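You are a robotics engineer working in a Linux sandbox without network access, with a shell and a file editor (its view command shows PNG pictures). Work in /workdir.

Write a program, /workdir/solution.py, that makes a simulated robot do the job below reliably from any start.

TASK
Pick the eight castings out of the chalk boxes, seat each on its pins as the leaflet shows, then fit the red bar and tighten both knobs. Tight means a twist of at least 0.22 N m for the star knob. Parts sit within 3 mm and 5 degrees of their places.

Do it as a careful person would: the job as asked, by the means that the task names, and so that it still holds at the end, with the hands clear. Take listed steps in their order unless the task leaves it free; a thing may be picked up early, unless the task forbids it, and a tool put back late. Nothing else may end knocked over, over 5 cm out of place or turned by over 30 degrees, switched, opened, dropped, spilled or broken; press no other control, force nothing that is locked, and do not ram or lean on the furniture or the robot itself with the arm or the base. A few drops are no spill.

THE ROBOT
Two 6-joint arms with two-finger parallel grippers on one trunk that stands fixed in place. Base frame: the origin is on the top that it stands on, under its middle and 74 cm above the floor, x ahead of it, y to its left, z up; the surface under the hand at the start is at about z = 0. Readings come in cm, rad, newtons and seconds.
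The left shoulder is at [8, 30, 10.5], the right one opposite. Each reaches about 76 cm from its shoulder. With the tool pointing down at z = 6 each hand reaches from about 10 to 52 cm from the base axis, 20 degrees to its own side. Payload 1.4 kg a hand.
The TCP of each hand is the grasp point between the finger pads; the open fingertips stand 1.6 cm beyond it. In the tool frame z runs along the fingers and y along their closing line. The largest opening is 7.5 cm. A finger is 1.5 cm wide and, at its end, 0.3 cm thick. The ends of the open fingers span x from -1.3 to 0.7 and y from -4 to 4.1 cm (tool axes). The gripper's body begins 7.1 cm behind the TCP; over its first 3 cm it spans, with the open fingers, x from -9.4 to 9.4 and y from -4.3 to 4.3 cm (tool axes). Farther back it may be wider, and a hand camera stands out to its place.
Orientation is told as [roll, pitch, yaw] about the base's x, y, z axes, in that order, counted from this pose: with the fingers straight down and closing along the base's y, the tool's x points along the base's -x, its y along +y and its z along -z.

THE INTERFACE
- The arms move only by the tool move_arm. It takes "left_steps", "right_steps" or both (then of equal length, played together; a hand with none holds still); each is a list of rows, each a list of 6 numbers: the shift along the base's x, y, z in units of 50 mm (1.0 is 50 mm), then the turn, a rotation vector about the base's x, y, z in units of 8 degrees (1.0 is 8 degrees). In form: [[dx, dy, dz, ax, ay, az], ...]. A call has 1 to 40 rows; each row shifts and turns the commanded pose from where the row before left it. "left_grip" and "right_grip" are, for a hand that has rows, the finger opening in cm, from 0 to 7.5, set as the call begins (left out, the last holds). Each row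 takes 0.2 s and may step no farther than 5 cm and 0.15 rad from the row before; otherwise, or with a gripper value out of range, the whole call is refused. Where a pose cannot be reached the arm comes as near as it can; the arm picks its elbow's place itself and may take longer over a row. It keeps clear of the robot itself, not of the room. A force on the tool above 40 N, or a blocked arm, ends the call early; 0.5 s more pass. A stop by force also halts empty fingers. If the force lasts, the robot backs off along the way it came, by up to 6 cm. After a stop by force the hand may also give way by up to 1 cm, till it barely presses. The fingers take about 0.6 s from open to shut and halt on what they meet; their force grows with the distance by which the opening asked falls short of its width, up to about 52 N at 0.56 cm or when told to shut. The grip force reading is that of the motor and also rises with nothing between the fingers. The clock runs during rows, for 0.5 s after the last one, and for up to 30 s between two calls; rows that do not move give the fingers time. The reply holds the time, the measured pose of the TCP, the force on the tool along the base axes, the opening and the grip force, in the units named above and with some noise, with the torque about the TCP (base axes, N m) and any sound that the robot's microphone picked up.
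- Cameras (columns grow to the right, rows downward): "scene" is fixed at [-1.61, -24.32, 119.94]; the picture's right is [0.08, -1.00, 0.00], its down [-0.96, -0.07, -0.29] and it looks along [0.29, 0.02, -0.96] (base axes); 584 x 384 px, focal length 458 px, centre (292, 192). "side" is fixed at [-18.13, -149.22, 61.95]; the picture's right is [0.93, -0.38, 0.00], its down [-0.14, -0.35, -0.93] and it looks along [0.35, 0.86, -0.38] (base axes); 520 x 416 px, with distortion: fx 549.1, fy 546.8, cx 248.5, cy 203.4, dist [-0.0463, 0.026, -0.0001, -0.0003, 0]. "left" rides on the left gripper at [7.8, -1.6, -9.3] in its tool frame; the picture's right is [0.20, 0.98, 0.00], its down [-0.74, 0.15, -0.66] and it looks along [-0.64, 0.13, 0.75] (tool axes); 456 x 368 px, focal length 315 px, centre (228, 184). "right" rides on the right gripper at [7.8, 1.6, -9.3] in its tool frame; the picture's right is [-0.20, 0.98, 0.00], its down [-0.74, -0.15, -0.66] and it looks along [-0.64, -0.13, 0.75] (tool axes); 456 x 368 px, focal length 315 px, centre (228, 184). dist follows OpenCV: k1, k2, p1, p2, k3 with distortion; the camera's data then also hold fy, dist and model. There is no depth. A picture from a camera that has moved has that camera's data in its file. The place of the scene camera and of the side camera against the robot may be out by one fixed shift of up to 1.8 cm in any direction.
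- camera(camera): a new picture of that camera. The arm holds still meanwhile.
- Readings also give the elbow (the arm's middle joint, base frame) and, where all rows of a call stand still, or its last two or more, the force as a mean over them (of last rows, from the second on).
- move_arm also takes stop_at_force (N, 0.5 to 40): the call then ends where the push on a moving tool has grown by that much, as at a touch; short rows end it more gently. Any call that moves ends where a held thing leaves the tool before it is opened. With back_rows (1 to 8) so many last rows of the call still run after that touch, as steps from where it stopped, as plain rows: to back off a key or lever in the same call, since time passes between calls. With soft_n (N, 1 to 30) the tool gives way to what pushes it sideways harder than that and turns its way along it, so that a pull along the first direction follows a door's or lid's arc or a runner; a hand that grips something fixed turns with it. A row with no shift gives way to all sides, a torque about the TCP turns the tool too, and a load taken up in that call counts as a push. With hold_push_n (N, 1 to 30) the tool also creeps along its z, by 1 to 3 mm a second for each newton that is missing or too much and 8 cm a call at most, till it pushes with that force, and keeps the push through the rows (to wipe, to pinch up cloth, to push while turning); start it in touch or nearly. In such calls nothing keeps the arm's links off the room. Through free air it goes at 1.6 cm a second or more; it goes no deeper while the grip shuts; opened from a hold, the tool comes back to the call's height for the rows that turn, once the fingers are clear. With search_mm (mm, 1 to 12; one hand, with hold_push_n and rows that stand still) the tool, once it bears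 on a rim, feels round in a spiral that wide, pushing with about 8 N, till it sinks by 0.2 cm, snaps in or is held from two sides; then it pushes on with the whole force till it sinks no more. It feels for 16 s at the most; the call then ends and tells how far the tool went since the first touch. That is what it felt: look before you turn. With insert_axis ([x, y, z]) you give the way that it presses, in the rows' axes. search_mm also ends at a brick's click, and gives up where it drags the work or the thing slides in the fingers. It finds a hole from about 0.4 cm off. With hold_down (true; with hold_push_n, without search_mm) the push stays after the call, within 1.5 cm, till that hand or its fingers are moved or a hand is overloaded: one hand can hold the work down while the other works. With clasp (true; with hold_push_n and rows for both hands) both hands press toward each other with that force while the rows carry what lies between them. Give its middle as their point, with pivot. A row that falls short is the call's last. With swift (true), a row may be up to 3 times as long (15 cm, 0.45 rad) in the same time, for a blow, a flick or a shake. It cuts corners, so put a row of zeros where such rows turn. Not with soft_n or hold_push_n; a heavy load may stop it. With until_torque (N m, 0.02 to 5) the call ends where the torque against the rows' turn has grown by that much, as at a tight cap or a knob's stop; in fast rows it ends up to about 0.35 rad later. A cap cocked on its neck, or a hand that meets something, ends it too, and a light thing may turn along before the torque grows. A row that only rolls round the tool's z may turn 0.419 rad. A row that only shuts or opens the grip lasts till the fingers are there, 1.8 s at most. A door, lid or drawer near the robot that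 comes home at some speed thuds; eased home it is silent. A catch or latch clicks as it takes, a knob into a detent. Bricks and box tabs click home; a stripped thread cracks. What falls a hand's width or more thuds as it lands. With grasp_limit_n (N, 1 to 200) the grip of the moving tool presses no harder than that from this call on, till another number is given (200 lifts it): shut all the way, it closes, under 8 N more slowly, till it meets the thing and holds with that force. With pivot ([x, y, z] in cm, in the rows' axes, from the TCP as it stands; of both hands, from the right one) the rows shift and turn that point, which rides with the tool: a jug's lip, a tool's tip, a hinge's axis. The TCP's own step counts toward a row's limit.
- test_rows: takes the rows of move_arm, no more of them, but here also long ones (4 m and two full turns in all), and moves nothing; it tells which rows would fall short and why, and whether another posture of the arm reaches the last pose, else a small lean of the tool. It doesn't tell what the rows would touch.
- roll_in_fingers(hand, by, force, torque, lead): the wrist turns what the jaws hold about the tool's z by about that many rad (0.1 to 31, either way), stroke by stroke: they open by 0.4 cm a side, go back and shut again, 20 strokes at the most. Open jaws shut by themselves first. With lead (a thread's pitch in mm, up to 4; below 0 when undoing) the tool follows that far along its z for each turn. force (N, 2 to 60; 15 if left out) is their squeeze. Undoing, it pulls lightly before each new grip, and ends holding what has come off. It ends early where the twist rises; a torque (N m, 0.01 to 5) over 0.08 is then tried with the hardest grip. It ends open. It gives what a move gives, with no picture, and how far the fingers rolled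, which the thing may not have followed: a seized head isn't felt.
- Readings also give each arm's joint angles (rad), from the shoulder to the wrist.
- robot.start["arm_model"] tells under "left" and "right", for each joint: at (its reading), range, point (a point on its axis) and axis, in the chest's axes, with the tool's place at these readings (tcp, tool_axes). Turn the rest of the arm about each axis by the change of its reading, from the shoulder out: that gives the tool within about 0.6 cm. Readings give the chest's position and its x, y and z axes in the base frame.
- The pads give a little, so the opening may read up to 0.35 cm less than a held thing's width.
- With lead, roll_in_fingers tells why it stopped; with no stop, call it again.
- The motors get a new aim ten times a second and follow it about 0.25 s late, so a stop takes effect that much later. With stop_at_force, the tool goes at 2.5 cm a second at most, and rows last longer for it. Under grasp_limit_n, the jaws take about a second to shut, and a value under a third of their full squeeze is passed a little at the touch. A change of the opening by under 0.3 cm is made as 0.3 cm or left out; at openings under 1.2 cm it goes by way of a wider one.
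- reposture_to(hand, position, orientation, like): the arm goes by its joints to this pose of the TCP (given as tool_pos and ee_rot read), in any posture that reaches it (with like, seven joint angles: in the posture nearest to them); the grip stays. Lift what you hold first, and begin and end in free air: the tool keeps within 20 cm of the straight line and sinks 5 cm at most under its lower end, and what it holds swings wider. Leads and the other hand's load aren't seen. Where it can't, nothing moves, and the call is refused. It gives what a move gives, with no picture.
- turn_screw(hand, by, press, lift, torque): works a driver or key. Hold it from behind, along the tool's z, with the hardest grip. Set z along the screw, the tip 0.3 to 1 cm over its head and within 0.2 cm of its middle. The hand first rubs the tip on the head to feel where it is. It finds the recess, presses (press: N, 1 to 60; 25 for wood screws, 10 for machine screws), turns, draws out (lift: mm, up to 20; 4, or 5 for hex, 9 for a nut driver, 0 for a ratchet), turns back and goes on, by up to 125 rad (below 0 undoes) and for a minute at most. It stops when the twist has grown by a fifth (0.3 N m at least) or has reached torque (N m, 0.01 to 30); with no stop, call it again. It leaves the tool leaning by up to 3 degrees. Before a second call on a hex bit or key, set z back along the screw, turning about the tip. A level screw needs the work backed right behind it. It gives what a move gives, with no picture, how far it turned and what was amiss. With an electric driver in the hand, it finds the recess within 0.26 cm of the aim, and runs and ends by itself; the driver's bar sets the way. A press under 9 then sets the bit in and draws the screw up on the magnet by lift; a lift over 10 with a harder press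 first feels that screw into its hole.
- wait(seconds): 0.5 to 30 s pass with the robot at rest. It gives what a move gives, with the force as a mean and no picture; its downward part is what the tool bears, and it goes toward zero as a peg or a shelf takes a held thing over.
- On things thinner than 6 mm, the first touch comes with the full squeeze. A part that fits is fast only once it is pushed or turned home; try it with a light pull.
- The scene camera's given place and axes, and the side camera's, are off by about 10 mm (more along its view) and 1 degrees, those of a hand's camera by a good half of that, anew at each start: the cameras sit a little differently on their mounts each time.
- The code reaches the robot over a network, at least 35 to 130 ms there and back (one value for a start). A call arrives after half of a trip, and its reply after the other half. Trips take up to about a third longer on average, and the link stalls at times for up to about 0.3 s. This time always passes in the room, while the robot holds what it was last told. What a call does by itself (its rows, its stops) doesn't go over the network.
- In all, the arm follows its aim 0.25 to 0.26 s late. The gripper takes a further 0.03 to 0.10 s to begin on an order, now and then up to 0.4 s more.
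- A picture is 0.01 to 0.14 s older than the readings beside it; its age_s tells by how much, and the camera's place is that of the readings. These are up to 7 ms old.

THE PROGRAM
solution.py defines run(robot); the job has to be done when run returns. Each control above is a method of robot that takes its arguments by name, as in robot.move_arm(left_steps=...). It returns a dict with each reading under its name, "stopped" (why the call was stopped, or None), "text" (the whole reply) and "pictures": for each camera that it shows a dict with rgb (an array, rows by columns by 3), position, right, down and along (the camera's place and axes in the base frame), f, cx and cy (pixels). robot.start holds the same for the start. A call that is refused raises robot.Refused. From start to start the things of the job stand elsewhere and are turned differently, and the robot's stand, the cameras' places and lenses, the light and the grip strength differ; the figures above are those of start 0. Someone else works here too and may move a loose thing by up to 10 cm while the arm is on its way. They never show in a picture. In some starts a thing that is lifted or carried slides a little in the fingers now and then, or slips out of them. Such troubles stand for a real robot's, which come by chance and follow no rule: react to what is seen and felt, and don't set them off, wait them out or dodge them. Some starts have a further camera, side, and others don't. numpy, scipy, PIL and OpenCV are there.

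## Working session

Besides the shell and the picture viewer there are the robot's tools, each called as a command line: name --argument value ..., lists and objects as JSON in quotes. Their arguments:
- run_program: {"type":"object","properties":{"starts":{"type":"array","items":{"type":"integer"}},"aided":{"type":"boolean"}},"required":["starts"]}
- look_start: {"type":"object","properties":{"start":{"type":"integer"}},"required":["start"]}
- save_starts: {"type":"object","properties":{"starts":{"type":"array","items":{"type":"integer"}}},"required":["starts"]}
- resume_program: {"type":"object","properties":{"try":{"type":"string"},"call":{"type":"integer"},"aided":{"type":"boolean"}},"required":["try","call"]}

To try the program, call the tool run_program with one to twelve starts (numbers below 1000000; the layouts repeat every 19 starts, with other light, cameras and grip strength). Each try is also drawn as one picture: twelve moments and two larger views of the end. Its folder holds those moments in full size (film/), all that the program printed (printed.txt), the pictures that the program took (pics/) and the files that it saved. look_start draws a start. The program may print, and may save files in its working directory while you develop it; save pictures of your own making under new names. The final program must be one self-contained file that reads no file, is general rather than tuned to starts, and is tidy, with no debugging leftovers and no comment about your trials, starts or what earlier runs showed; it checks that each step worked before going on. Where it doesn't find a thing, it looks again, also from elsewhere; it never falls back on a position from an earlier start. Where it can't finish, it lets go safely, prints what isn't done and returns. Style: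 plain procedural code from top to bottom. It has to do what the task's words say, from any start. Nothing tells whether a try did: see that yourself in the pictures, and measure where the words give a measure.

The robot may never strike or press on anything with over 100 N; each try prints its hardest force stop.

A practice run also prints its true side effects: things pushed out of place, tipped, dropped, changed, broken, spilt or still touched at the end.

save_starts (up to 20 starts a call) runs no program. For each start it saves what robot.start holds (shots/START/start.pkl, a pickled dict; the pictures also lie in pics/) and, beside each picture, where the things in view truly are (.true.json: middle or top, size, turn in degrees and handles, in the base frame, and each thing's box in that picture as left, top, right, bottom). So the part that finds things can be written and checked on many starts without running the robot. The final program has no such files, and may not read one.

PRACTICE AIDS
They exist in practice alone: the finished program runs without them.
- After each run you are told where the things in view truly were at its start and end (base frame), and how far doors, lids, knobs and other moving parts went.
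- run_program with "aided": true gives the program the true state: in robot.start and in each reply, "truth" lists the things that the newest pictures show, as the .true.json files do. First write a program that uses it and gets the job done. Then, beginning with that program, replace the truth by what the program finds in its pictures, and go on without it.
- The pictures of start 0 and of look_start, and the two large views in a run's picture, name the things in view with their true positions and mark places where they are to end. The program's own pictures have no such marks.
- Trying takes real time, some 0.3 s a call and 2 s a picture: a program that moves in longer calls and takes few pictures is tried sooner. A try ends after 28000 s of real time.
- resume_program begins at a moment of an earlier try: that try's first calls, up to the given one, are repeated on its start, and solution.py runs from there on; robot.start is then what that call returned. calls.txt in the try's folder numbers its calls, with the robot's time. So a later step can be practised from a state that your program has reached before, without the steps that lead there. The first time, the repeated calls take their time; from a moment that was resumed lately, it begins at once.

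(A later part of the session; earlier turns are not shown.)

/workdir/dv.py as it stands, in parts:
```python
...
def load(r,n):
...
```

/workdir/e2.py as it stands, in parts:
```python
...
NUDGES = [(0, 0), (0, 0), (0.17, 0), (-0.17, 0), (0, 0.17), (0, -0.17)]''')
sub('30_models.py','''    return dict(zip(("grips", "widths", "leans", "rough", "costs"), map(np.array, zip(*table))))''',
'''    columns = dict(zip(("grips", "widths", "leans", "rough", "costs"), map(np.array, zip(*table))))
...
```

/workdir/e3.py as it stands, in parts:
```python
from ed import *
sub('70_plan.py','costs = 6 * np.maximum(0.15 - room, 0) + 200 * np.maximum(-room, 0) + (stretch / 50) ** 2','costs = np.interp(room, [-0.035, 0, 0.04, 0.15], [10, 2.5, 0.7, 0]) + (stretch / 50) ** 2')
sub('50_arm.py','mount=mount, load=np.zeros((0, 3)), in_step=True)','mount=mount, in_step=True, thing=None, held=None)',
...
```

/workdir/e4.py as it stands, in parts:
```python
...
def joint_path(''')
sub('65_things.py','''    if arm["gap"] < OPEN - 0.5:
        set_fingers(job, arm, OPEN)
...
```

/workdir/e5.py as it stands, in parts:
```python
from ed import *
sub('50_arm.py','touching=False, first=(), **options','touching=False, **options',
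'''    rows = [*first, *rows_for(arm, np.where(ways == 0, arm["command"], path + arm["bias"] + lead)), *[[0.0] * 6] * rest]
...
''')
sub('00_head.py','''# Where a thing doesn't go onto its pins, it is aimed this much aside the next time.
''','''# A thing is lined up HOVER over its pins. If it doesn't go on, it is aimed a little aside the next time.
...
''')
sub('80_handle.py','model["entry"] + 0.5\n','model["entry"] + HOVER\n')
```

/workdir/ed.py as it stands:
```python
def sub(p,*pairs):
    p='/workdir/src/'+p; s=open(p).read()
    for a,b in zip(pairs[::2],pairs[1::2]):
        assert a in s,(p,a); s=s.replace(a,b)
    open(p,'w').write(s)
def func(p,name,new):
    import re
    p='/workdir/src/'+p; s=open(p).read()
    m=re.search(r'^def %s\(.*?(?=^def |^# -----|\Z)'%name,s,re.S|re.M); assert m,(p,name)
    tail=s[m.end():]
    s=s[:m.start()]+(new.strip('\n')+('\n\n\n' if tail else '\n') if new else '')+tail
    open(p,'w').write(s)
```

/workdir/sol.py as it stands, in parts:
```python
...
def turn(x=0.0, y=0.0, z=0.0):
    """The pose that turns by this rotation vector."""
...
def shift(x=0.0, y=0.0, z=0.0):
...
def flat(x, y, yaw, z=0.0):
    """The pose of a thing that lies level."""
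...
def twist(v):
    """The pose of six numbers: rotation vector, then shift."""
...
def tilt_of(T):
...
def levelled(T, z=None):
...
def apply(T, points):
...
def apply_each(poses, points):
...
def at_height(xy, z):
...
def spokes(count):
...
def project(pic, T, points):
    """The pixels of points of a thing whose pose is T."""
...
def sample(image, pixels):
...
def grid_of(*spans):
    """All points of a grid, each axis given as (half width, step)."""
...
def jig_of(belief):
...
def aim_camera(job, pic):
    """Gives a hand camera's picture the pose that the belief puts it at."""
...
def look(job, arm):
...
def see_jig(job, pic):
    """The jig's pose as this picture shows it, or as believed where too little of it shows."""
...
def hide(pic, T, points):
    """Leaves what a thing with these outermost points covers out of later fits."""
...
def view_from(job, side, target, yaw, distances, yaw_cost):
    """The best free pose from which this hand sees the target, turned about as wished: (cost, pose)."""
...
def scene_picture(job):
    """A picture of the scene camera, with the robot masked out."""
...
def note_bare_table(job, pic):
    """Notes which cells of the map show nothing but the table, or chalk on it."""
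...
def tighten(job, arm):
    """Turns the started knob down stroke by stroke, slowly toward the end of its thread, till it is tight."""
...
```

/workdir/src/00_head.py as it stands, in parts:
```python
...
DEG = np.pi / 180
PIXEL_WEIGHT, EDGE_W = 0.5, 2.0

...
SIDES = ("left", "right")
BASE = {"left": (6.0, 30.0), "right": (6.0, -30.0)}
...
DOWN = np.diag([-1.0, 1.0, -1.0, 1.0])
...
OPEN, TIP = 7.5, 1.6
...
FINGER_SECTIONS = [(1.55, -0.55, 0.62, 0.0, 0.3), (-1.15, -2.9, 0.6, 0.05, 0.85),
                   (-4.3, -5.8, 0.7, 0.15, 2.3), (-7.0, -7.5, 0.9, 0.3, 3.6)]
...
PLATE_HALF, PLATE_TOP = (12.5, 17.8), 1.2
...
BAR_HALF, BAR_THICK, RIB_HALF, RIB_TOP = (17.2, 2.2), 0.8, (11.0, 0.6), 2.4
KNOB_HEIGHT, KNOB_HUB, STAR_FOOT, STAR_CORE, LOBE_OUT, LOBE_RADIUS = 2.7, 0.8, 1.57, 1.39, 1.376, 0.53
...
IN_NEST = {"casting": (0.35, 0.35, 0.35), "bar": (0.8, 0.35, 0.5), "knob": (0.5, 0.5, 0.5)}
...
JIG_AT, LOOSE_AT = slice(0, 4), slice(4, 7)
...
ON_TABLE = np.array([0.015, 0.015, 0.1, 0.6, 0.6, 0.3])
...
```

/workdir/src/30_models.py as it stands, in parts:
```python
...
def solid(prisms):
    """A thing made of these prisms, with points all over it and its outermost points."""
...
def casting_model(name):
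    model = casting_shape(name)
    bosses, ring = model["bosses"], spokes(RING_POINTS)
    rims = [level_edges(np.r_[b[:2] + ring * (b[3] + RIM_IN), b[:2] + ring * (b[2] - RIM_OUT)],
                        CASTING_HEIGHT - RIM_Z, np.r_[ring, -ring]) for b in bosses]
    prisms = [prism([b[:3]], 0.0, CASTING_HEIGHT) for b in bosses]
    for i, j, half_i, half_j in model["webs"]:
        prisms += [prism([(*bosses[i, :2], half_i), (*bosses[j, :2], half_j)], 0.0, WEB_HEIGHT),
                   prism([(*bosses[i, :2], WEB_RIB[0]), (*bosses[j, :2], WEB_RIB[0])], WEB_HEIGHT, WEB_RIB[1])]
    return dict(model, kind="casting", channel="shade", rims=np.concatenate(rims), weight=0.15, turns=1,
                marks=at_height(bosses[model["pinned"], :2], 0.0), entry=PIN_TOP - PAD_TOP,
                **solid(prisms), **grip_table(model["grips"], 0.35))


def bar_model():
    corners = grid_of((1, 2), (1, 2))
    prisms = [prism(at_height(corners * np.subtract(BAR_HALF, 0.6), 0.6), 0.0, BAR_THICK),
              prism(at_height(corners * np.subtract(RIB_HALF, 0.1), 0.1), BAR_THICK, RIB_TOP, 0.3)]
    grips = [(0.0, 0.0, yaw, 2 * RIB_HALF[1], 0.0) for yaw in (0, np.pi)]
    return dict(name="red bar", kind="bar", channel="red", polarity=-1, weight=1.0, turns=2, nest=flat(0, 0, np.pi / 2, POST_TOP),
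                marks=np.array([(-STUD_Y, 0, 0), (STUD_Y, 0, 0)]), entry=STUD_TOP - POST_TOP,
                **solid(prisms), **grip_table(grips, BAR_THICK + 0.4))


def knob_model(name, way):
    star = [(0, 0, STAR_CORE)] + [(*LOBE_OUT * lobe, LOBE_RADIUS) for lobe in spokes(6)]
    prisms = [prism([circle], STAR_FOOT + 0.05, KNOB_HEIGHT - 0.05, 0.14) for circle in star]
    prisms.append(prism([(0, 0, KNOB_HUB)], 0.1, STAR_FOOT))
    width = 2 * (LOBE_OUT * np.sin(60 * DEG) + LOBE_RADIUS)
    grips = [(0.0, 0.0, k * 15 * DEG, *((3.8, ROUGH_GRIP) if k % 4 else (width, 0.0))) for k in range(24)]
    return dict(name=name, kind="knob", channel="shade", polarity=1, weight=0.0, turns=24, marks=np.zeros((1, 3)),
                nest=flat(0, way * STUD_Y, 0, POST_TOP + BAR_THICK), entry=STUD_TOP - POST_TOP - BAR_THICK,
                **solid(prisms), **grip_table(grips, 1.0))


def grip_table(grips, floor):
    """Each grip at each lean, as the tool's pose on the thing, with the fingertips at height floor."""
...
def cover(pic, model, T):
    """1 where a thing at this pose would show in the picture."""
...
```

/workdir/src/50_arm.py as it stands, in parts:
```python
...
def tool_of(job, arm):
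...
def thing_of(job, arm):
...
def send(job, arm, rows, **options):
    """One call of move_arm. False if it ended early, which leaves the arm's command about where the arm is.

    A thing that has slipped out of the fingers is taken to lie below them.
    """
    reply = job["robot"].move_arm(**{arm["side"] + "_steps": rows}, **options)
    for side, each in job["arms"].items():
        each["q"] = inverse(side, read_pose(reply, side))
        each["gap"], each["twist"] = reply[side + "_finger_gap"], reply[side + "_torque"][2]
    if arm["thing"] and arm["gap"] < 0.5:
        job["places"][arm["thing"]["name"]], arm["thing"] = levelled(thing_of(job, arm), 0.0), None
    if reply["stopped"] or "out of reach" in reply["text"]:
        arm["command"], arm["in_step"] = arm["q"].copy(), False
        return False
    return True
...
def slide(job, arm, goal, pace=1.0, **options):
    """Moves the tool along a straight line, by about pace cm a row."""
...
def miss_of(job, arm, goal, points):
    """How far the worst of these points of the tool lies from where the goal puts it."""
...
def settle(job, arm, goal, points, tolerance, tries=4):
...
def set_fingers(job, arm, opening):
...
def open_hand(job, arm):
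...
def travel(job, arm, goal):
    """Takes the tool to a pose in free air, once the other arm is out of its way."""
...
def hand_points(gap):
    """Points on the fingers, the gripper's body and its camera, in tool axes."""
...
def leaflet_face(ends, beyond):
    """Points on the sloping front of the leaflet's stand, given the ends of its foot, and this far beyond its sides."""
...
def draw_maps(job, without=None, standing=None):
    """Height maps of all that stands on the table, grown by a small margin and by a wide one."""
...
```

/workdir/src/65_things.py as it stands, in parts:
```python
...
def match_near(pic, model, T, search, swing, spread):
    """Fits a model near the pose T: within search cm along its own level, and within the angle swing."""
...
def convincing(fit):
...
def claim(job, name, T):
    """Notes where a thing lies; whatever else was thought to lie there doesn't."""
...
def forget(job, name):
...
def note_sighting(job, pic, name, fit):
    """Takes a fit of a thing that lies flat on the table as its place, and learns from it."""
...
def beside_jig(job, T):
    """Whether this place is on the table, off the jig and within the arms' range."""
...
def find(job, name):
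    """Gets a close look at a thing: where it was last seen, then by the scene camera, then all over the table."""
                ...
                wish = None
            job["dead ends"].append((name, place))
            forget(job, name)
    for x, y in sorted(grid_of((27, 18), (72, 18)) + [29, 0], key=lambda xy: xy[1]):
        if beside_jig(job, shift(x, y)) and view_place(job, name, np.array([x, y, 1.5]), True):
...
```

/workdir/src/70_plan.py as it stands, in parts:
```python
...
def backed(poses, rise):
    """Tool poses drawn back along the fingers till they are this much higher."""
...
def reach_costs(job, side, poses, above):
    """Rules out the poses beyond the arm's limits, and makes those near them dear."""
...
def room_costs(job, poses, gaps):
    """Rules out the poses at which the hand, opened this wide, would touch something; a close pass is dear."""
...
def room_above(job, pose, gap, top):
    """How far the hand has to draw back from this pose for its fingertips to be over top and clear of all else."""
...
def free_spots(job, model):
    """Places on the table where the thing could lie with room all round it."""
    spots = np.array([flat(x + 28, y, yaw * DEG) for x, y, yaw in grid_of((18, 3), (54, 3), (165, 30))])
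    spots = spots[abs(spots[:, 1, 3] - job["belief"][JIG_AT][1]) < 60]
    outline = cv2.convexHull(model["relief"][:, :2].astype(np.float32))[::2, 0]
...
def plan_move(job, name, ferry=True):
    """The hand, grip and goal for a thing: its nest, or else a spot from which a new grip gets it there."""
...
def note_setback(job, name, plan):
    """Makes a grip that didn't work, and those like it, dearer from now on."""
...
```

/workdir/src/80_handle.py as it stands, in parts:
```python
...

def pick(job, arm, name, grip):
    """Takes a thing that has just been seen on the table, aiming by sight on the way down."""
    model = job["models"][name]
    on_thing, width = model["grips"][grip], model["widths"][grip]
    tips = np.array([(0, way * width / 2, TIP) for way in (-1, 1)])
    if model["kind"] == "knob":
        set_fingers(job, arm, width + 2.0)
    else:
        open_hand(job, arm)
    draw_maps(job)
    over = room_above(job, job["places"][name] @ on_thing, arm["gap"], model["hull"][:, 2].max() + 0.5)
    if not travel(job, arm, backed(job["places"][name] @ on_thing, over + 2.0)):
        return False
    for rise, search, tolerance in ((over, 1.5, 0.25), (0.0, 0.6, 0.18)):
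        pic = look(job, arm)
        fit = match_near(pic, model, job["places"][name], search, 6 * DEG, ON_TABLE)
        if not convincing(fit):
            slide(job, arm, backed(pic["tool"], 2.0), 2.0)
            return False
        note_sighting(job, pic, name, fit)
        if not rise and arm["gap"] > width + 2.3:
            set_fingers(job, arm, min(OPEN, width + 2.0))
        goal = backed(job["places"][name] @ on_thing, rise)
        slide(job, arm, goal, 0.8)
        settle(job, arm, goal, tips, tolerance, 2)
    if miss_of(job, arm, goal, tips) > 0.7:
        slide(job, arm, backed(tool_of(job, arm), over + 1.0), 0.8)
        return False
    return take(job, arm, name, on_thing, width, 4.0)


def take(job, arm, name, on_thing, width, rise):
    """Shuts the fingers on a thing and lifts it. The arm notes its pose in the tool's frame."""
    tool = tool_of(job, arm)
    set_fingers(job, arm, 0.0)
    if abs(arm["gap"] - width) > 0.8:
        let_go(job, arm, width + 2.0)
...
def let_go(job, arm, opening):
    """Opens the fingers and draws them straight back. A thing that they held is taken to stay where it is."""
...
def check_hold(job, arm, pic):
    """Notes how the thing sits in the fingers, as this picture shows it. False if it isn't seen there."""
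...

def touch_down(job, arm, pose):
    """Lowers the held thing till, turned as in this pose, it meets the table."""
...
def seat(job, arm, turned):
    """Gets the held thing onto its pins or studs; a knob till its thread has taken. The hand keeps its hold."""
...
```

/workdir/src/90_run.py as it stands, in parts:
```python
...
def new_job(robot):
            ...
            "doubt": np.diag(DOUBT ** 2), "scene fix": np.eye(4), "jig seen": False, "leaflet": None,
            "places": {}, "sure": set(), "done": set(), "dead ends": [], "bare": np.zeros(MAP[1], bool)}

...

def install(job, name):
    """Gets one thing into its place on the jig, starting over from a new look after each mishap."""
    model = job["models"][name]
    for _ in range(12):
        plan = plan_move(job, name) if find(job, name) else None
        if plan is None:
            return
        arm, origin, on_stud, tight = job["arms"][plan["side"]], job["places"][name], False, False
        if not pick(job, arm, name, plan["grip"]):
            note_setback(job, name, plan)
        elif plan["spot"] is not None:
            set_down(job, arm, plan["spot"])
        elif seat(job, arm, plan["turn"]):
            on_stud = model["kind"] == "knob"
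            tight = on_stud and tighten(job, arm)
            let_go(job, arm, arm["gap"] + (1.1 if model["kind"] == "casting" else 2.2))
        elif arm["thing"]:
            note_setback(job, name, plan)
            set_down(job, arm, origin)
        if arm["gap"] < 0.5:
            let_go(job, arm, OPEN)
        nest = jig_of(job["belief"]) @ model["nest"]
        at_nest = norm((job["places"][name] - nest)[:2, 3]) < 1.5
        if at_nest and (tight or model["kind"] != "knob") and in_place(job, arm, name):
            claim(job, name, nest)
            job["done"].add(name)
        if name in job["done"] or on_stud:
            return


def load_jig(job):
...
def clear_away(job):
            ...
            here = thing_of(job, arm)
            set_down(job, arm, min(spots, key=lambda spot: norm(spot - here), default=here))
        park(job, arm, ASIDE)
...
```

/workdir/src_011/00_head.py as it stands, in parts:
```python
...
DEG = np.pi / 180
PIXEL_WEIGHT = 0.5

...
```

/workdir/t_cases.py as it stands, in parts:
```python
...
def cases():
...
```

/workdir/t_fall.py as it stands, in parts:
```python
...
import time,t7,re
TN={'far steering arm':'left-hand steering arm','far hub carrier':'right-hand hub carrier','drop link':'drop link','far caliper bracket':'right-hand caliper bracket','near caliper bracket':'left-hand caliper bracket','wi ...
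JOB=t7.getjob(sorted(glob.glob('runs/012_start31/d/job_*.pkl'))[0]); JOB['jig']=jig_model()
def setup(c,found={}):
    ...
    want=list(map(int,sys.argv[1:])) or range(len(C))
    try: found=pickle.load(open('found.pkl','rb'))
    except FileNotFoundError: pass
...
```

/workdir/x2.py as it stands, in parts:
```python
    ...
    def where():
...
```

View /workdir/v/a.png

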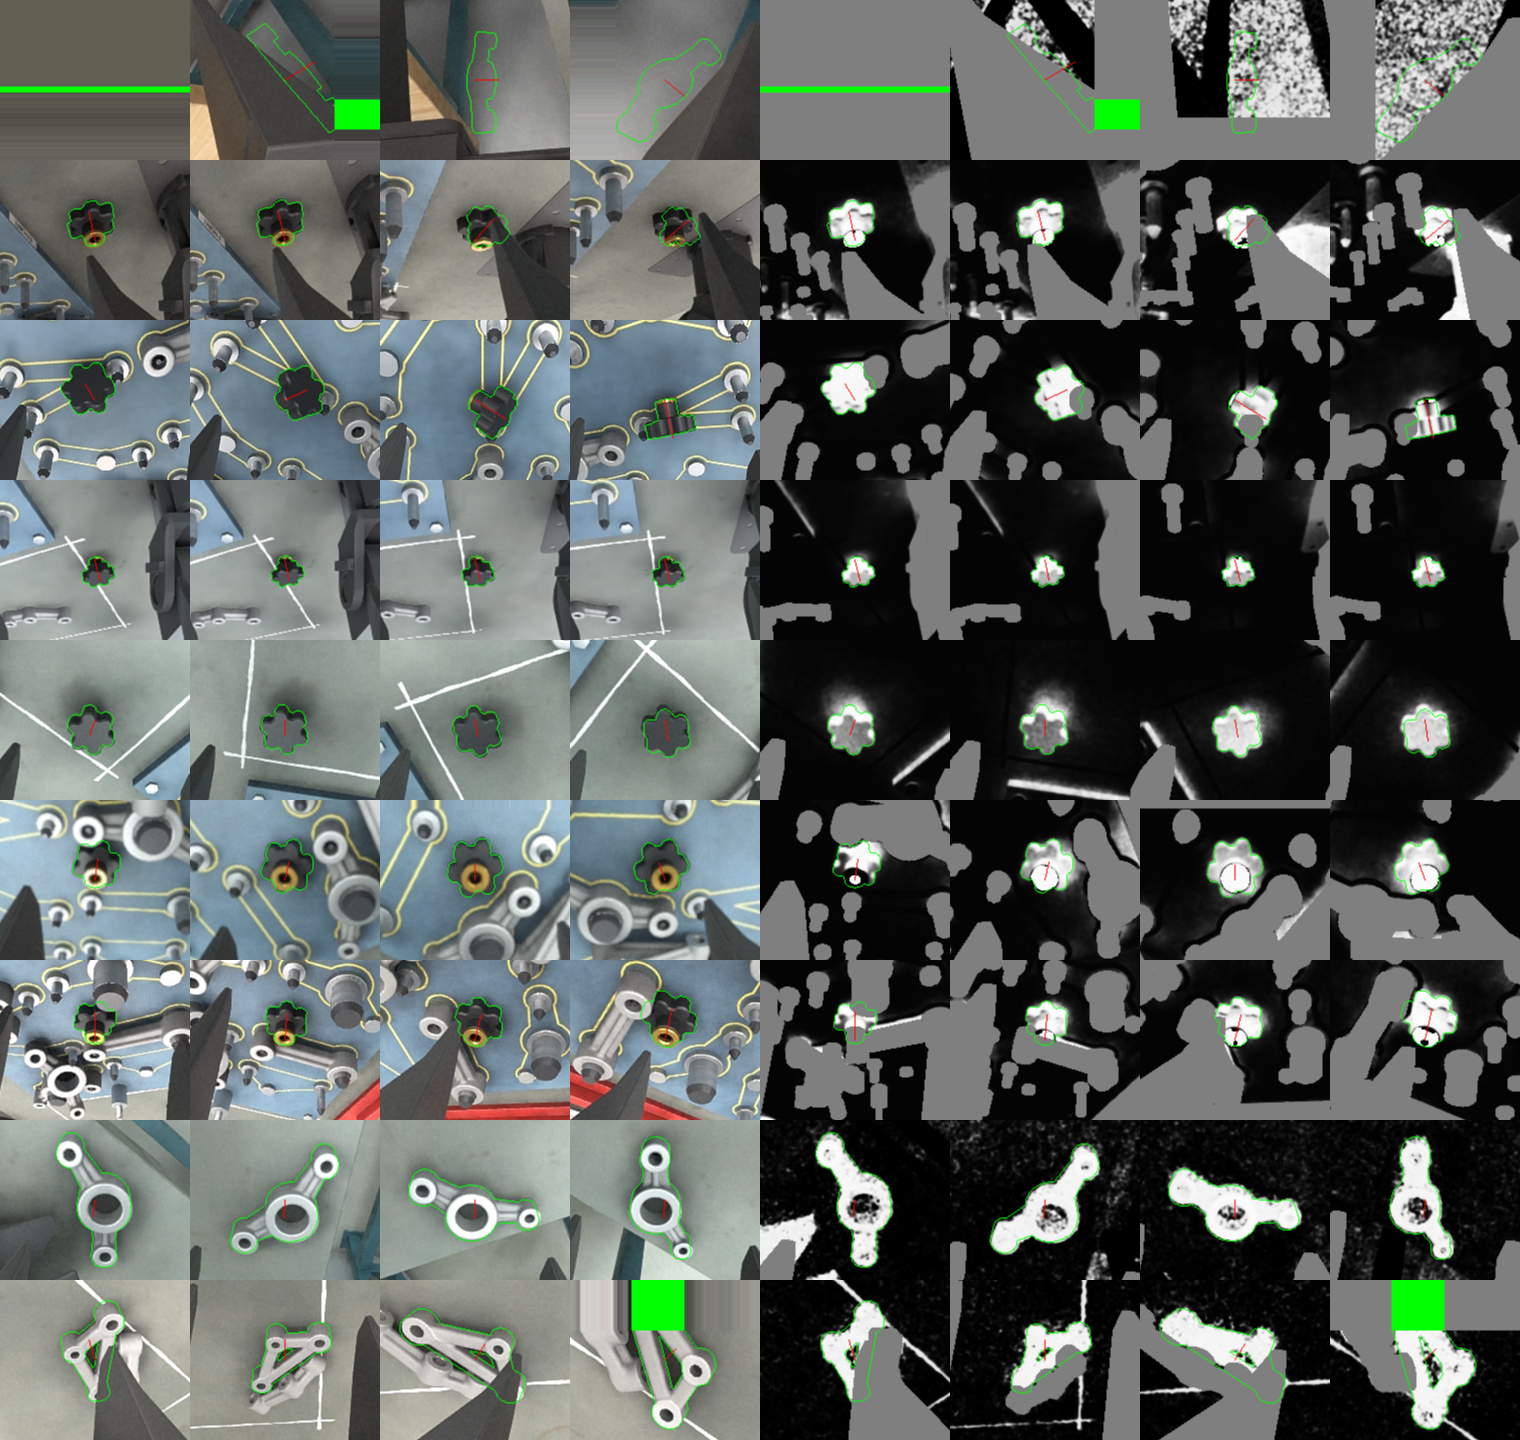

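```bash
cd /workdir && python - <<'E'
from ed import *
sub('00_head.py',"PIXEL_WEIGHT, EDGE_W = 0.5, 2.0","PIXEL_WEIGHT = 0.5")
sub('70_plan.py',"[JIG_AT][1]) < 60]","[JIG_AT][1]) < 56]")
sub('30_models.py',
"**solid(prisms), **grip_table(model[\"grips\"], 0.35))","lines=[(x, y, 0.7, yaw, width) for x, y, yaw, width, _ in model[\"grips\"]],\n                **solid(prisms), **grip_table(model[\"grips\"], 0.35))",
"""                **solid(prisms), **grip_table(grips, BAR_THICK + 0.4))""",
"""                lines=[(0, 0, z, yaw, 2 * half[1]) for z, half in ((1.8, RIB_HALF), (0.4, BAR_HALF)) for yaw in (0, np.pi)],
                **solid(prisms), **grip_table(grips, BAR_THICK + 0.4))""",
"""                **solid(prisms), **grip_table(grips, 1.0))""",
"""                lines=[(0, 0, z, yaw, across) for _, _, yaw, _, _ in grips for z, across in ((2.1, 3.65), (0.7, 2 * KNOB_HUB))],
                **solid(prisms), **grip_table(grips, 1.0))""")
sub('50_arm.py',"""levelled(thing_of(job, arm), 0.0), None
""","""levelled(thing_of(job, arm), 0.0), None
""")
sub('50_arm.py',"""    if arm["thing"] and arm["gap"] < 0.5:
""","""    if arm["thing"] and arm["gap"] < 0.5:
        job["fallen"].add(arm["thing"]["name"])
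""")
open('src/75_fallen.py','w').write('''
# ---------------------------------------------------------------- finding a thing that has fallen

def evidence(job, pic, name, target):
    """Adds three maps to a hand's picture: edges, brass, and votes for this thing's colour.

    A vote is 1 where the colour shows, -1 where it doesn't, and 0 where something else may hide it.
    """
    seen, model = see_jig(job, aim_camera(job, pic)), job["models"][name]
    jig = jig_of(job["belief"])
    pic["pose"] = jig @ inv(seen) @ pic["pose"]
    if job["leaflet"] is not None:
        hide(pic, np.eye(4), leaflet_face(job["leaflet"], 1.0))
    table = dict(pic, hidden=pic["hidden"].copy())
    hide(table, jig, at_height(grid_of((1, 2), (1, 2)) * PLATE_HALF, 0.0))
    shade, mauve, blue = (cv2.blur(pic[channel], (3, 3)) - np.median(np.r_[0, pic[channel][view["hidden"] == 0]])
                          for channel, view in (("shade", pic), ("mauve", pic), ("blue", table)))
    brass = (blue < -0.3) & (mauve - blue / 2 > 0.12) & (mauve < 0.08)
    level = {"casting": np.minimum(mauve / 0.014, 2 - blue / 0.13), "bar": mauve / 0.17,
             "knob": np.maximum((4 * mauve - shade) / 0.5, 2 * brass)}[model["kind"]]
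    votes, known = np.tanh(2 * level - 2), np.zeros(level.shape, np.uint8)
    if model["kind"] != "bar":
        known = cover(pic, job["jig"], jig)
        for other in job["places"].keys() - {name}:
            known |= cover(pic, job["models"][other], job["places"][other])
        unknown = cv2.erode((votes > known + pic["hidden"]).astype(np.uint8), None)
        _, blobs, stats, _ = cv2.connectedComponentsWithStats(unknown)
        areas = stats[:, cv2.CC_STAT_AREA] * (norm(pic["pose"][:3, 3] - target) / pic["f"]) ** 2
        known |= unknown & (areas > 3 * np.ptp(model["hull"], axis=0)[:2].prod())[blobs]
    maps = dict(votes=np.where(cv2.dilate(known, np.ones((5, 5))), np.minimum(votes, 0) * (known == 0), votes),
                brass=brass, edges=np.tanh(np.hypot(*np.gradient(pic["shade"])) / 0.06))
    return dict(pic, **{key: np.pad((image * (1 - pic["hidden"]))[1:-1, 1:-1], 1).astype(np.float32)
                        for key, image in maps.items()})


def agreement(job, model, pics, T):
    """How many pixels speak for a thing at this pose; fewer if it floats over the table or sinks into it."""
    low = apply(T, model["hull"])[:, 2].min()
    total = -300 * (low if beside_jig(job, T) else min(low - PLATE_TOP, 0)) ** 2
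    for pic in pics:
        mask = cover(pic, model, T)
        total += pic["votes"][mask > 0].sum() + 2 * pic["edges"][mask > cv2.erode(mask, None)].sum()
        if model["kind"] == "knob":
            insert = cover(pic, dict(corners=model["corners"][-1:] * [1, 1, 0.3]), T) > pic["hidden"]
            total += (3 * pic["brass"][insert] - 0.5 * ((pic["pose"] - T)[:3, 3] @ T[:3, 2] < 0)).sum()
    return total


def stir(model, step, twirl=(0, 0, 0)):
    """The change of pose that moves a thing's points by about these six lengths, after a turn about its middle."""
    middle, radii = shift(z=model["hull"][:, 2].max() / 2), np.sqrt(model["spread"].sum() - model["spread"])
    return middle @ twist(step / np.r_[radii, 1, 1, 1]) @ turn(*twirl) @ inv(middle)


def climb(model, score, poses, sizes, width):
    """Improves each pose by random steps of these sizes, width of them at a time."""
    dice = np.random.default_rng(0)
    for size in sizes:
        steps = size * dice.normal(size=(width, 6)) * (dice.random((width, 6)) < 0.6)
        tried = poses[:, None] @ np.array([np.eye(4)] + [stir(model, step) for step in steps])
        poses = tried[np.arange(len(poses)), np.reshape(score(tried.reshape(-1, 4, 4)), (len(poses), -1)).argmax(1)]
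    return poses


def best_of(score, poses, count):
    """So many poses that differ from each other, best first."""
    kept = []
    for T in poses[np.argsort(score(poses))[::-1]]:
        if len(kept) < count and all(norm((T - U)[:3] * [2, 2, 3, 1]) > 1.5 for U in kept):
            kept.append(T)
    return np.array(kept)


def rough_poses(model, pics, target):
    """Poses in any attitude at which a thing lies within what all pictures show of its colour."""
    half, cell = 12.0 + norm(model["hull"], axis=1).max(), 0.3
    corner, shape = np.r_[target[:2] - half, -0.6], np.array([2 * half / cell, 2 * half / cell, 40], int)
    voxels = corner + cell * np.moveaxis(np.indices(shape), 0, -1)
    volume = np.mean([sample(cv2.blur(pic["votes"], (7, 7)), project(pic, np.eye(4), voxels)) for pic in pics], 0)
    volume = np.pad(volume[1:-1, 1:-1, 1:-1], 1, constant_values=-1)
    dice = np.random.default_rng(0)
    points = dice.choice(model["relief"], 80)

    def score(poses):
        cells = np.clip(np.rint((apply_each(poses, points) - corner) / cell).astype(int), 0, shape - 1)
        return volume[cells[..., 0], cells[..., 1], cells[..., 2]].mean(1)

    weights = np.maximum(volume.ravel(), 0.0).astype(float) ** 4 + 1e-9
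    poses = np.tile(np.eye(4), (30000, 1, 1))
    poses[:, :3, :3] = Rotation.from_quat(dice.normal(size=(len(poses), 4))).as_matrix()
    poses[:, :3, 3] = (dice.choice(voxels.reshape(-1, 3), len(poses), p=weights / weights.sum())
                       - np.einsum("nij,nj->ni", poses[:, :3, :3], dice.choice(points, len(poses))))
    return best_of(score, climb(model, score, best_of(score, poses, 200), np.geomspace(1.0, 0.15, 20), 30), 30)


def locate(job, model, pics, target):
    """The pose of a thing near this point, however it lies, or None if the pictures don't bear it out."""
    def score(poses):
        return [agreement(job, model, pics, T) for T in poses]

    def polished(T):
        options = dict(initial_simplex=0.35 * np.eye(7, 6) - 0.05, maxfev=250, xatol=0.02, fatol=5)
        result = minimize(lambda step: -score([T @ stir(model, step)])[0], np.zeros(6), method="Nelder-Mead", options=options)
        return T @ stir(model, result.x)

    twirls = np.array([stir(model, np.zeros(6), k * np.pi / 5 * axis) for k in range(10) for axis in np.eye(3)[:2]])
    poses = rough_poses(model, pics, target)
    for _ in range(2):
        poses = best_of(score, (poses[:, None] @ twirls).reshape(-1, 4, 4), 16)
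        poses = best_of(score, climb(model, score, poses, [0.5, 0.4, 0.3, 0.3, 0.2, 0.2], 15), 5)
        poses = best_of(score, np.array([polished(T) for T in poses]), 3)
    inside, around = [np.zeros(1)], [np.zeros(1)]
    for pic in pics:
        mask = cover(pic, model, poses[0])
        inside.append(pic["votes"][mask > 0])
        around.append(pic["votes"][cv2.dilate(mask, np.ones((13, 13))) > cv2.dilate(mask, np.ones((5, 5)))])
    inside, around = np.concatenate(inside), np.concatenate(around).clip(0)
    return poses[0] if inside.mean() - 2 * around.mean() > max(0.18, 0.5 * abs(inside).mean()) else None


def views_round(job, side, target, far):
    """Poses from which a hand sees a place from four sides, and their cost."""
    toward = np.arctan2(target[1] - BASE[side][1], target[0] - BASE[side][0])
    views = [view_from(job, side, target, toward + yaw * DEG, np.arange(32 if far else 24, 42, 3), 20.0)
             for yaw in (-90, -30, 30, 90)]
    return sum(min(cost, 100) for cost, _ in views), [pose for cost, pose in views if np.isfinite(cost)]
''')
open('src/82_right.py','w').write('''
# ---------------------------------------------------------------- setting a fallen thing upright

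def all_round_grips(model):
    """The tool's poses on a thing from every side, across it or by its faces, and its width in each."""
    lines = [(flat(x, y, yaw, z), width) for x, y, z, yaw, width in model["lines"]]
    lines += [(shift(*xy.mean(0)) @ turn(x=way * np.pi / 2), np.nan) for xy, *_ in model["prisms"] for way in (-1, 1)]
    ways = np.array([turn(y=k * 15 * DEG) @ DOWN @ shift(z=-depth) for k in range(24) for depth in (0.3, 1.0)])
    depths, backs = np.array(FINGER_SECTIONS)[::-1, :2].T
    grips, widths = [], []
    for line, width in lines:
        x, y, z = np.moveaxis(apply_each(inv(line @ ways), model["relief"][::5]), -1, 0)
        between = (z < TIP) & (x < 0.7) & (x > np.interp(z, depths, backs))
        low, high = np.where(between, y, 9).min(1), np.where(between, y, -9).max(1)
        for k in np.flatnonzero(((z > -5.5) | (abs(x) > 11)).all(1) & (high > low) & ~(abs(high - low - width) > 0.4)):
            grips.append(line @ ways[k] @ shift(y=(low[k] + high[k]) / 2))
            widths.append(high[k] - low[k])
    return np.array(grips), np.array(widths)


def release_poses(model, lying):
    """Ways to stand a thing on the rim of its foot, with costs. Dear ones only bring it nearer to upright."""
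    middle, foot, ways = model["relief"].mean(0), model["hull"][model["hull"][:, 2] < 0.2], spokes(24)
    reaches = (foot - middle)[:, :2] @ ways.T
    poses, costs = [np.eye(4)], [0.0]
    for way, rim in zip(ways, foot[reaches.argmax(0)]):
        for tilt in np.array([12, 25, 36, 46, 58, 68, 80, 92, 102]) * DEG:
            falls_flat = (middle[2] * np.sin(tilt) * ways @ way < 0.72 * np.cos(tilt) * reaches.max(0)).all()
            if falls_flat or tilt < tilt_of(lying) - 50 * DEG:
                pose = shift(*rim) @ turn(-tilt * way[1], tilt * way[0]) @ shift(*-rim)
                poses.append(shift(z=-apply(pose, model["hull"])[:, 2].min()) @ pose)
                costs.append(3 * tilt if falls_flat else 10 + 5 * tilt)
    return np.array(poses), np.array(costs)


def plan_righting(job, side, name, tried):
    """The grip, its width, and the pose on bare table in which to let go of a fallen thing; or None."""
    model, lying = job["models"][name], job["places"][name]
    draw_maps(job, name)
    grips, widths = all_round_grips(model)
    poses = lying @ grips
    lever = norm(apply(inv(lying) @ shift(), apply(lying, grips[:, :3, 3] + 0.8 * grips[:, :3, 2])) - model["relief"].mean(0), axis=1)
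    take = (reach_costs(job, side, poses, backed(poses, 4.0)) + reach_costs(job, side, poses, shift(z=5.0) @ poses)) / 2
    take += room_costs(job, shift(z=-0.15) @ poses, widths + 1.3) + 0.5 * lever + 4 * (1 + poses[:, 2, 2])
    take += sum(4 * np.exp(-norm(grips - grip, axis=(1, 2)) ** 2) for grip in tried)
    stands, costs = release_poses(model, lying)
    pairs = []
    for k in np.flatnonzero(np.isfinite(take) & (poses[:, 2, 2] < -0.6)):
        points, tools = hand_points(widths[k] + 1.6), stands @ grips[k]
        low = (apply_each(tools, points)[..., 2] - 0.8 * (points[:, 2] < -4.5)).min(1)
        total = np.where((low > 0.2) & (tools[:, 2, 2] < -0.25), take[k] + costs + 3 * (1 + tools[:, 2, 2]), np.inf)
        pairs += [(total[j], k, j) for j in np.argsort(total)[:2] if np.isfinite(total[j])]
    spots, best = free_spots(job, model), (np.inf, None)
    for cost, k, j in sorted(pairs)[:80] * bool(len(spots)):
        tools = spots @ stands[j] @ grips[k]
        costs = cost + reach_costs(job, side, tools, backed(tools, 4.0)) + 0.03 * norm((spots - lying)[:, :2, 3], axis=1)
        near = np.argsort(costs)[:60]
        costs = costs[near] + room_costs(job, tools[near], np.full(len(near), widths[k] + 2.5))
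        if costs.min() < best[0]:
            best = (costs.min(), (grips[k], widths[k], spots[near[costs.argmin()]] @ stands[j]))
    return best[1]


def set_upright(job, arm, name, grip, width, stand):
    """Takes a thing as it lies, stands it on the table as planned, and lets it tip onto its foot."""
    model, lying = job["models"][name], job["places"][name]
    draw_maps(job)
    over = room_above(job, lying @ grip, OPEN, apply(lying, model["hull"])[:, 2].max() + 0.5)
    if not travel(job, arm, backed(lying @ grip, over + 0.5)):
        return
    pic = look(job, arm)
    pic = evidence(job, pic, name, lying[:3, 3])
    lying = max((shift(*xy) @ lying for xy in grid_of((1.05, 0.15), (1.05, 0.15))),
                key=lambda T: agreement(job, model, [pic], T) - 30 * norm(T - lying))
    job["places"][name] = tool_of(job, arm) @ arm["mount"] @ inv(pic["pose"]) @ lying
    set_fingers(job, arm, min(OPEN, width + 1.6))
    slide(job, arm, backed(job["places"][name] @ grip, over), 0.8)
    if take(job, arm, name, grip, width, over):
        slide(job, arm, shift(z=5.0) @ tool_of(job, arm), 0.8)
        set_down(job, arm, stand)


def recover(job, name, last, reach):
    """Looks for a thing in any attitude within reach of where it last was, and rights it.

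    True once it lies upright on the table, or in its nest.
    """
    model, tried, hands = job["models"][name], [], 0
    targets = [last[:2, 3] + offset for offset in ([(0, 0)] + list(reach * spokes(6)) * (reach > 0))]
    for _ in range(14):
        target = np.r_[targets[0], 2.5]
        job["places"][name] = job["places"].get(name, last)
        draw_maps(job)
        plans = sorted((*views_round(job, side, target, model["kind"] == "bar"), side) for side in SIDES)
        _, views, side = plans[hands % 2]
        arm = job["arms"][side]
        open_hand(job, arm)
        pics = [look(job, arm) for pose in views if travel(job, arm, pose)]
        T = locate(job, model, [evidence(job, pic, name, target) for pic in pics], target) if len(pics) > 1 else None
        if T is None:
            targets, hands = targets[1:], 0
            if not targets:
                break
            continue
        job["places"][name], targets[0] = T, T[:2, 3]
        if tilt_of(T) < 20 * DEG and beside_jig(job, T) and abs(T[2, 3]) < 1.0:
            claim(job, name, levelled(T, 0.0))
            return True
        if tilt_of(T) < 10 * DEG and model["kind"] != "knob" and check_off(job, arm, name):
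            return True
        if norm((T[:3, 3] - target)[:2]) < 5.0:
            note_bare_table(job, scene_picture(job))
            plan = plan_righting(job, side, name, tried)
            if plan:
                tried.append(plan[0])
                set_upright(job, arm, name, *plan)
                targets[0], hands = job["places"][name][:2, 3], 0
            hands += not plan
    return False
''')
sub('82_right.py',"lever = norm(apply(inv(lying) @ shift(), apply(lying, grips[:, :3, 3] + 0.8 * grips[:, :3, 2])) - model","lever = norm(grips[:, :3, 3] + 0.8 * grips[:, :3, 2] - model")
sub('82_right.py',"""        plans = sorted((*views_round(job, side, target, model["kind"] == "bar"), side) for side in SIDES)
        _, views, side = plans[hands % 2]
""","""        plans = {side: views_round(job, side, target, model["kind"] == "bar") for side in SIDES}
        side = sorted(SIDES, key=lambda side: plans[side][0])[hands % 2]
""","for pose in views if travel","for pose in plans[side][1] if travel")
func('80_handle.py','pick','''
def pick(job, arm, name, grip):
    """Takes a thing that has just been seen on the table and lifts it, aiming by sight on the way down."""
    model = job["models"][name]
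    on_thing, width = model["grips"][grip], model["widths"][grip]
    if model["kind"] == "knob":
        set_fingers(job, arm, width + 2.0)
    else:
        open_hand(job, arm)
    draw_maps(job)
    over = room_above(job, job["places"][name] @ on_thing, arm["gap"], model["hull"][:, 2].max() + 0.5)
    if not travel(job, arm, backed(job["places"][name] @ on_thing, over + 2.0)):
        return False
    for search in (1.5, 0.6):
        pic = look(job, arm)
        fit = match_near(pic, model, job["places"][name], search, 6 * DEG, ON_TABLE)
        if not convincing(fit):
            slide(job, arm, backed(pic["tool"], 2.0), 2.0)
            return False
        note_sighting(job, pic, name, fit)
        if search > 1:
            steer(job, arm, backed(job["places"][name] @ on_thing, over), width, 0.25)
    if arm["gap"] > width + 2.3:
        set_fingers(job, arm, min(OPEN, width + 2.0))
    if take(job, arm, name, on_thing, width, over):
        slide(job, arm, backed(tool_of(job, arm), 4.0), 1.0)
    return arm["thing"] is not None


def steer(job, arm, goal, width, tolerance):
    """Brings the fingertips, this far apart, to where the goal puts them. False if they stay far off."""
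    tips = np.array([(0, way * width / 2, TIP) for way in (-1, 1)])
    slide(job, arm, goal, 0.8)
    settle(job, arm, goal, tips, tolerance, 2)
    return miss_of(job, arm, goal, tips) < 0.7
''')
func('80_handle.py','take','''
def take(job, arm, name, on_thing, width, over):
    """Goes down from this far over a thing and shuts the fingers on it. The arm notes its pose in the tool's frame."""
    if not steer(job, arm, job["places"][name] @ on_thing, width, 0.18):
        slide(job, arm, backed(tool_of(job, arm), over + 1.0), 0.8)
        return False
    held = inv(tool_of(job, arm)) @ job["places"][name]
    set_fingers(job, arm, 0.0)
    if abs(arm["gap"] - width) > 0.8:
        let_go(job, arm, width + 2.0)
        return False
    arm["thing"], arm["held"] = job["models"][name], shift(y=inv(on_thing)[1, 3] - held[1, 3]) @ held
    forget(job, name)
    draw_maps(job)
    return True
''')
func('80_handle.py','touch_down','')
func('80_handle.py','set_down','''
def set_down(job, arm, pose):
    """Lowers the held thing till it meets the table in this pose, and lets go."""
    if any(arm["thing"] and travel(job, arm, backed(pose @ inv(arm["held"]), 3.5)) for _ in range(3)):
        if arm["thing"] and arm["held"][2, 2] < -0.6:
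            check_hold(job, arm, look(job, arm))
        for rise in (1.4, 0.0):
            if arm["thing"]:
                slide(job, arm, backed(shift(z=0.1) @ pose @ inv(arm["held"]), rise), 0.5, touching=not rise)
    let_go(job, arm, arm["gap"] + 2.0)
''')
func('80_handle.py','in_place','''
def check_off(job, arm, name):
    """Counts a thing as done if the hand's camera sees it in its nest, from where it is or from farther off."""
    model = job["models"][name]
    if norm((job["places"][name] - jig_of(job["belief"]) @ model["nest"])[:2, 3]) > 1.5:
        return False
    for distance in (None, 22, 30):
        nest = jig_of(job["belief"]) @ model["nest"]
        if distance:
            draw_maps(job)
            cost, pose = view_from(job, arm["side"], nest[:3, 3], 0.0, distance + np.arange(0, 12, 3), 1.0)
            if not np.isfinite(cost) or not travel(job, arm, pose):
                continue
        open_hand(job, arm)
        pic = look(job, arm)
        fit_nest = see_jig(job, pic) @ model["nest"]
        fit = match_near(pic, model, fit_nest, 0.25, np.pi / 6 * (model["kind"] == "knob"), ON_TABLE)
        misses = apply(inv(fit_nest) @ fit["pose"], model["marks"]) - model["marks"]
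        if convincing(fit) and (abs(misses) < IN_NEST[model["kind"]]).all():
            claim(job, name, nest)
            job["done"].add(name)
            return True
    return False
''')
func('90_run.py','install','''
def install(job, name):
    """Gets one thing into its place on the jig, starting over from a new look after each mishap."""
    model = job["models"][name]
    for _ in range(12):
        if name in job["fallen"]:
            recover(job, name, job["places"][name], 18.0)
            job["fallen"].discard(name)
        if name in job["done"] or not find(job, name):
            return
        plan = plan_move(job, name)
        if plan is None:
            return
        arm, origin = job["arms"][plan["side"]], levelled(job["places"][name], 0.0)
        if not pick(job, arm, name, plan["grip"]):
            note_setback(job, name, plan)
        elif plan["spot"] is not None:
            set_down(job, arm, plan["spot"])
        elif seat(job, arm, plan["turn"]):
            fast = model["kind"] != "knob" or tighten(job, arm)
            let_go(job, arm, arm["gap"] + (1.1 if model["kind"] == "casting" else 2.2))
            if not fast or check_off(job, arm, name):
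                return
            job["fallen"].add(name)
        elif arm["thing"]:
            note_setback(job, name, plan)
            set_down(job, arm, origin)
        if arm["gap"] < 0.5:
            let_go(job, arm, OPEN)
''')
sub('90_run.py','"done": set(),','"done": set(), "fallen": set(),',
'set_down(job, arm, min(spots, key=lambda spot: norm(spot - here), default=here))','set_down(job, arm, min(spots, key=lambda spot: norm(spot - here), default=levelled(here, 0.0)))')
sub('65_things.py',"""            job["dead ends"].append((name, place))
            forget(job, name)
""","""            if name not in job["places"] or not recover(job, name, place, 0.0):
                job["dead ends"].append((name, place))
                forget(job, name)
""")
E
sed -n '/^def install/,/^def load_jig/p' src/90_run.py | head -5; ./build.sh; python lint.py
```

```text
def install(job, name):
    """Gets one thing into its place on the jig, starting over from a new look after each mishap."""
    model = job["models"][name]
    for _ in range(12):
        if name in job["fallen"]:
unused local stops in prism
unused local ring in casting_model
unused local width in knob_model
unused local tool in finger_mask
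unused local gap in finger_mask
unused local way in finger_mask
unused local z in finger_mask
unused local view in spot_castings
unused local visible in spot_castings
unused local loose in spot_castings
unused local spot in spot_castings
unused local cells in spot_castings
unused local step in spot_castings
unused local gap in hand_points
unused local target in view_poses
unused local leans in view_poses
unused local distances in view_poses
unused local shifts in match_near
unused local kind in loose_names
unused local left in survey
unused local model in climb
unused local polished in locate
unused local job in views_round
unused local far in views_round
unused local toward in views_round
unused local width in steer
unused local job in check_hold
unused local shifts in check_hold
unused globals ['run']
long lines [398, 400, 412, 1532, 1817, 1962] lines 2049
```

```bash
cd /workdir && python - <<'E'
from ed import *
sub('90_run.py',"""            fast = model["kind"] != "knob" or tighten(job, arm)
            let_go(job, arm, arm["gap"] + (1.1 if model["kind"] == "casting" else 2.2))
            if not fast or check_off(job, arm, name):
                return
""","""            fast = model["kind"] != "knob" or tighten(job, arm)
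            let_go(job, arm, arm["gap"] + (1.1 if model["kind"] == "casting" else 2.2))
            if (fast and check_off(job, arm, name)) or model["kind"] == "knob":
                return
""","""            let_go(job, arm, OPEN)
""","""            let_go(job, arm, 0.0)
""")
sub('65_things.py',"""                forget(job, name)
    for x, y""","""                forget(job, name)
            if name in job["done"]:
                return False
    for x, y""")
E
./build.sh; cat > t_right.py <<'E'
from t_fall import *
C=cases(); found=pickle.load(open('found.pkl','rb'))
def report(tag,job,name):
    m=job['models'][name]; T=job['places'][name]
    for s in SIDES:
        t=time.time(); r=plan_righting(job,s,name,[])
        if r is None: print(tag,name,'tilt %d'%(tilt_of(T)/DEG),T[:2,3],s,None); continue
        g,w,U=r; tl=lambda X:int(np.degrees(np.arccos(-X[2,2])))
        print(tag,name,'tilt %d'%(tilt_of(T)/DEG),T[:2,3],s,'%.1fs'%(time.time()-t),'grip at',g[:3,3]+.8*g[:3,2],'close',g[:3,1],'w %.1f'%w,'tool tilt',tl(T@g),'->',tl(U@g),'stand',int(tilt_of(U)/DEG),U[:2,3])
for i in (1,5,7,8,11,15,19,20,22,24,25,26,27):
    c=C[i]; job,pics=setup(c,{c['run']:{C[j]['name']:T for j,T in found.items() if j<i and C[j]['run']==c['run']}}); job['places'][c['name']]=found[i]
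    report(i,job,c['name'])
c=C[23]; job,pics=setup(c)
for name in ('drop link','wishbone','far steering arm','far hub carrier','far caliper bracket','left knob','red bar'):
    m=job['models'][name]
    for R in (turn(x=np.pi),turn(x=np.pi/2) if m['kind']=='casting' else turn(x=59*DEG) if m['kind']=='knob' else turn(x=143*DEG)):
        T=flat(38,-36,.7)@R; T=shift(z=-apply(T,m['hull'])[:,2].min())@T; j=dict(job,places={name:T}); report('syn',j,name)
E
python t_right.py | grep -v "syn.*left None"
```

```text
1 far caliper bracket tilt 86 [ 30.3  -24.67] left None
1 far caliper bracket tilt 86 [ 30.3  -24.67] right 0.4s grip at [0.45 0.77 0.75] close [0. 0. 1.] w 1.5 tool tilt 14 -> 55 stand 36 [ 27.81 -23.29]
5 red bar tilt 24 [33.07 27.38] left None
5 red bar tilt 24 [33.07 27.38] right None
7 drop link tilt 84 [29.2   1.13] left 0.1s grip at [-4.   0.2  1. ] close [0. 0. 1.] w 2.0 tool tilt 6 -> 55 stand 36 [ 19.   -12.48]
7 drop link tilt 84 [29.2   1.13] right None
8 far steering arm tilt 86 [ 55.08 -34.28] left None
8 far steering arm tilt 86 [ 55.08 -34.28] right 0.4s grip at [-2.31 -0.73  1.  ] close [ 0.  0. -1.] w 2.0 tool tilt 17 -> 53 stand 36 [ 40.29 -33.5 ]
11 left knob tilt 52 [29.44 15.57] left None
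11 left knob tilt 52 [29.44 15.57] right None
15 wishbone tilt 90 [ 34.4  -17.34] left None
15 wishbone tilt 90 [ 34.4  -17.34] right 0.2s grip at [-5.2  0.2  1. ] close [ 0.  0. -1.] w 2.0 tool tilt 14 -> 55 stand 36 [31.56  3.33]
19 right knob tilt 178 [ 32.94 -25.17] left None
19 right knob tilt 178 [ 32.94 -25.17] right 0.2s grip at [ 0.04 -0.09  0.53] close [-0.97 -0.26  0.  ] w 1.6 tool tilt 30 -> 47 stand 102 [ 19.87 -48.  ]
20 red bar tilt 27 [ 38.32 -22.73] left None
20 red bar tilt 27 [ 38.32 -22.73] right 0.2s grip at [-0.1   0.    1.97] close [0. 1. 0.] w 1.2 tool tilt 39 -> 30 stand 0 [ 25. -48.]
22 far hub carrier tilt 31 [ 28.01 -11.99] left None
22 far hub carrier tilt 31 [ 28.01 -11.99] right 0.2s grip at [0.22 0.75 0.87] close [-0.57 -0.82  0.  ] w 4.2 tool tilt 15 -> 18 stand 11 [13.  -8.9]
24 far caliper bracket tilt 2 [26.62  0.39] left None
24 far caliper bracket tilt 2 [26.62  0.39] right None
25 near steering arm tilt 89 [35.66 40.  ] left 0.6s grip at [-0.6   0.38  1.  ] close [0. 0. 1.] w 2.0 tool tilt 3 -> 55 stand 36 [33.86 39.54]
25 near steering arm tilt 89 [35.66 40.  ] right None
26 near caliper bracket tilt 178 [30.8  39.32] left 0.2s grip at [-4.14 -1.1   0.51] close [-0.37  0.93  0.  ] w 2.2 tool tilt 13 -> 73 stand 92 [27.74 40.74]
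26 near caliper bracket tilt 178 [30.8  39.32] right None
27 left knob tilt 178 [34.6  -5.16] left 0.2s grip at [-0.1  -0.1   0.56] close [ 0.87 -0.5   0.  ] w 1.5 tool tilt 44 -> 42 stand 92 [21.49 17.49]
27 left knob tilt 178 [34.6  -5.16] right None
syn drop link tilt 180 [ 38. -36.] right 0.3s grip at [0.1  0.   0.53] close [-0. -1.  0.] w 1.7 tool tilt 29 -> 58 stand 92 [ 35.47 -41.5 ]
syn drop link tilt 90 [ 38. -36.] right 0.4s grip at [0.14 0.2  0.75] close [ 0.  0. -1.] w 1.5 tool tilt 0 -> 45 stand 46 [ 37.77 -36.  ]
syn wishbone tilt 180 [ 38. -36.] right 0.3s grip at [-0.5   0.02  0.53] close [-0. -1.  0.] w 3.8 tool tilt 29 -> 48 stand 102 [ 38.13 -31.8 ]
syn wishbone tilt 90 [ 38. -36.] right 0.5s grip at [-1.3   0.4   0.75] close [ 0.  0. -1.] w 1.5 tool tilt 0 -> 54 stand 36 [ 37.14 -36.52]
syn far steering arm tilt 180 [ 38. -36.] right 0.3s grip at [-0.57 -0.85  0.53] close [ 0.24 -0.97  0.  ] w 2.3 tool tilt 30 -> 58 stand 92 [ 37.   -42.03]
syn far steering arm tilt 90 [ 38. -36.] right 0.5s grip at [-0.47 -0.67  1.  ] close [ 0.  0. -1.] w 2.0 tool tilt 0 -> 51 stand 46 [ 36.7  -37.12]
syn far hub carrier tilt 180 [ 38. -36.] right 0.3s grip at [0.02 0.76 0.53] close [0.26 0.97 0.  ] w 4.3 tool tilt 30 -> 58 stand 91 [ 39.75 -31.25]
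syn far hub carrier tilt 90 [ 38. -36.] right 0.5s grip at [0.13 1.   1.  ] close [ 0.  0. -1.] w 2.0 tool tilt 0 -> 54 stand 36 [ 37.34 -36.34]
syn far caliper bracket tilt 180 [ 38. -36.] right 0.3s grip at [-0.89 -0.57  0.53] close [0.17 0.98 0.  ] w 4.7 tool tilt 30 -> 58 stand 91 [ 39.74 -31.26]
syn far caliper bracket tilt 90 [ 38. -36.] right 0.5s grip at [0.4  0.47 0.75] close [ 0.  0. -1.] w 1.5 tool tilt 0 -> 54 stand 36 [ 37.4 -36.4]
syn left knob tilt 180 [ 38. -36.] right 0.4s grip at [-0.1  -0.1   0.56] close [ 0.87 -0.5   0.  ] w 1.5 tool tilt 45 -> 42 stand 92 [ 37.19 -35.3 ]
syn left knob tilt 59 [ 38. -36.] right 0.2s grip at [-0.03  0.14  2.24] close [0.97 0.26 0.  ] w 3.7 tool tilt 18 -> 33 stand 11 [ 37. -36.]
syn red bar tilt 180 [ 38. -36.] right 0.2s grip at [0.13 0.   0.88] close [-0. -1.  0.] w 4.4 tool tilt 15 -> 72 stand 92 [ 35.39 -59.19]
syn red bar tilt 143 [ 38. -36.] right None
```

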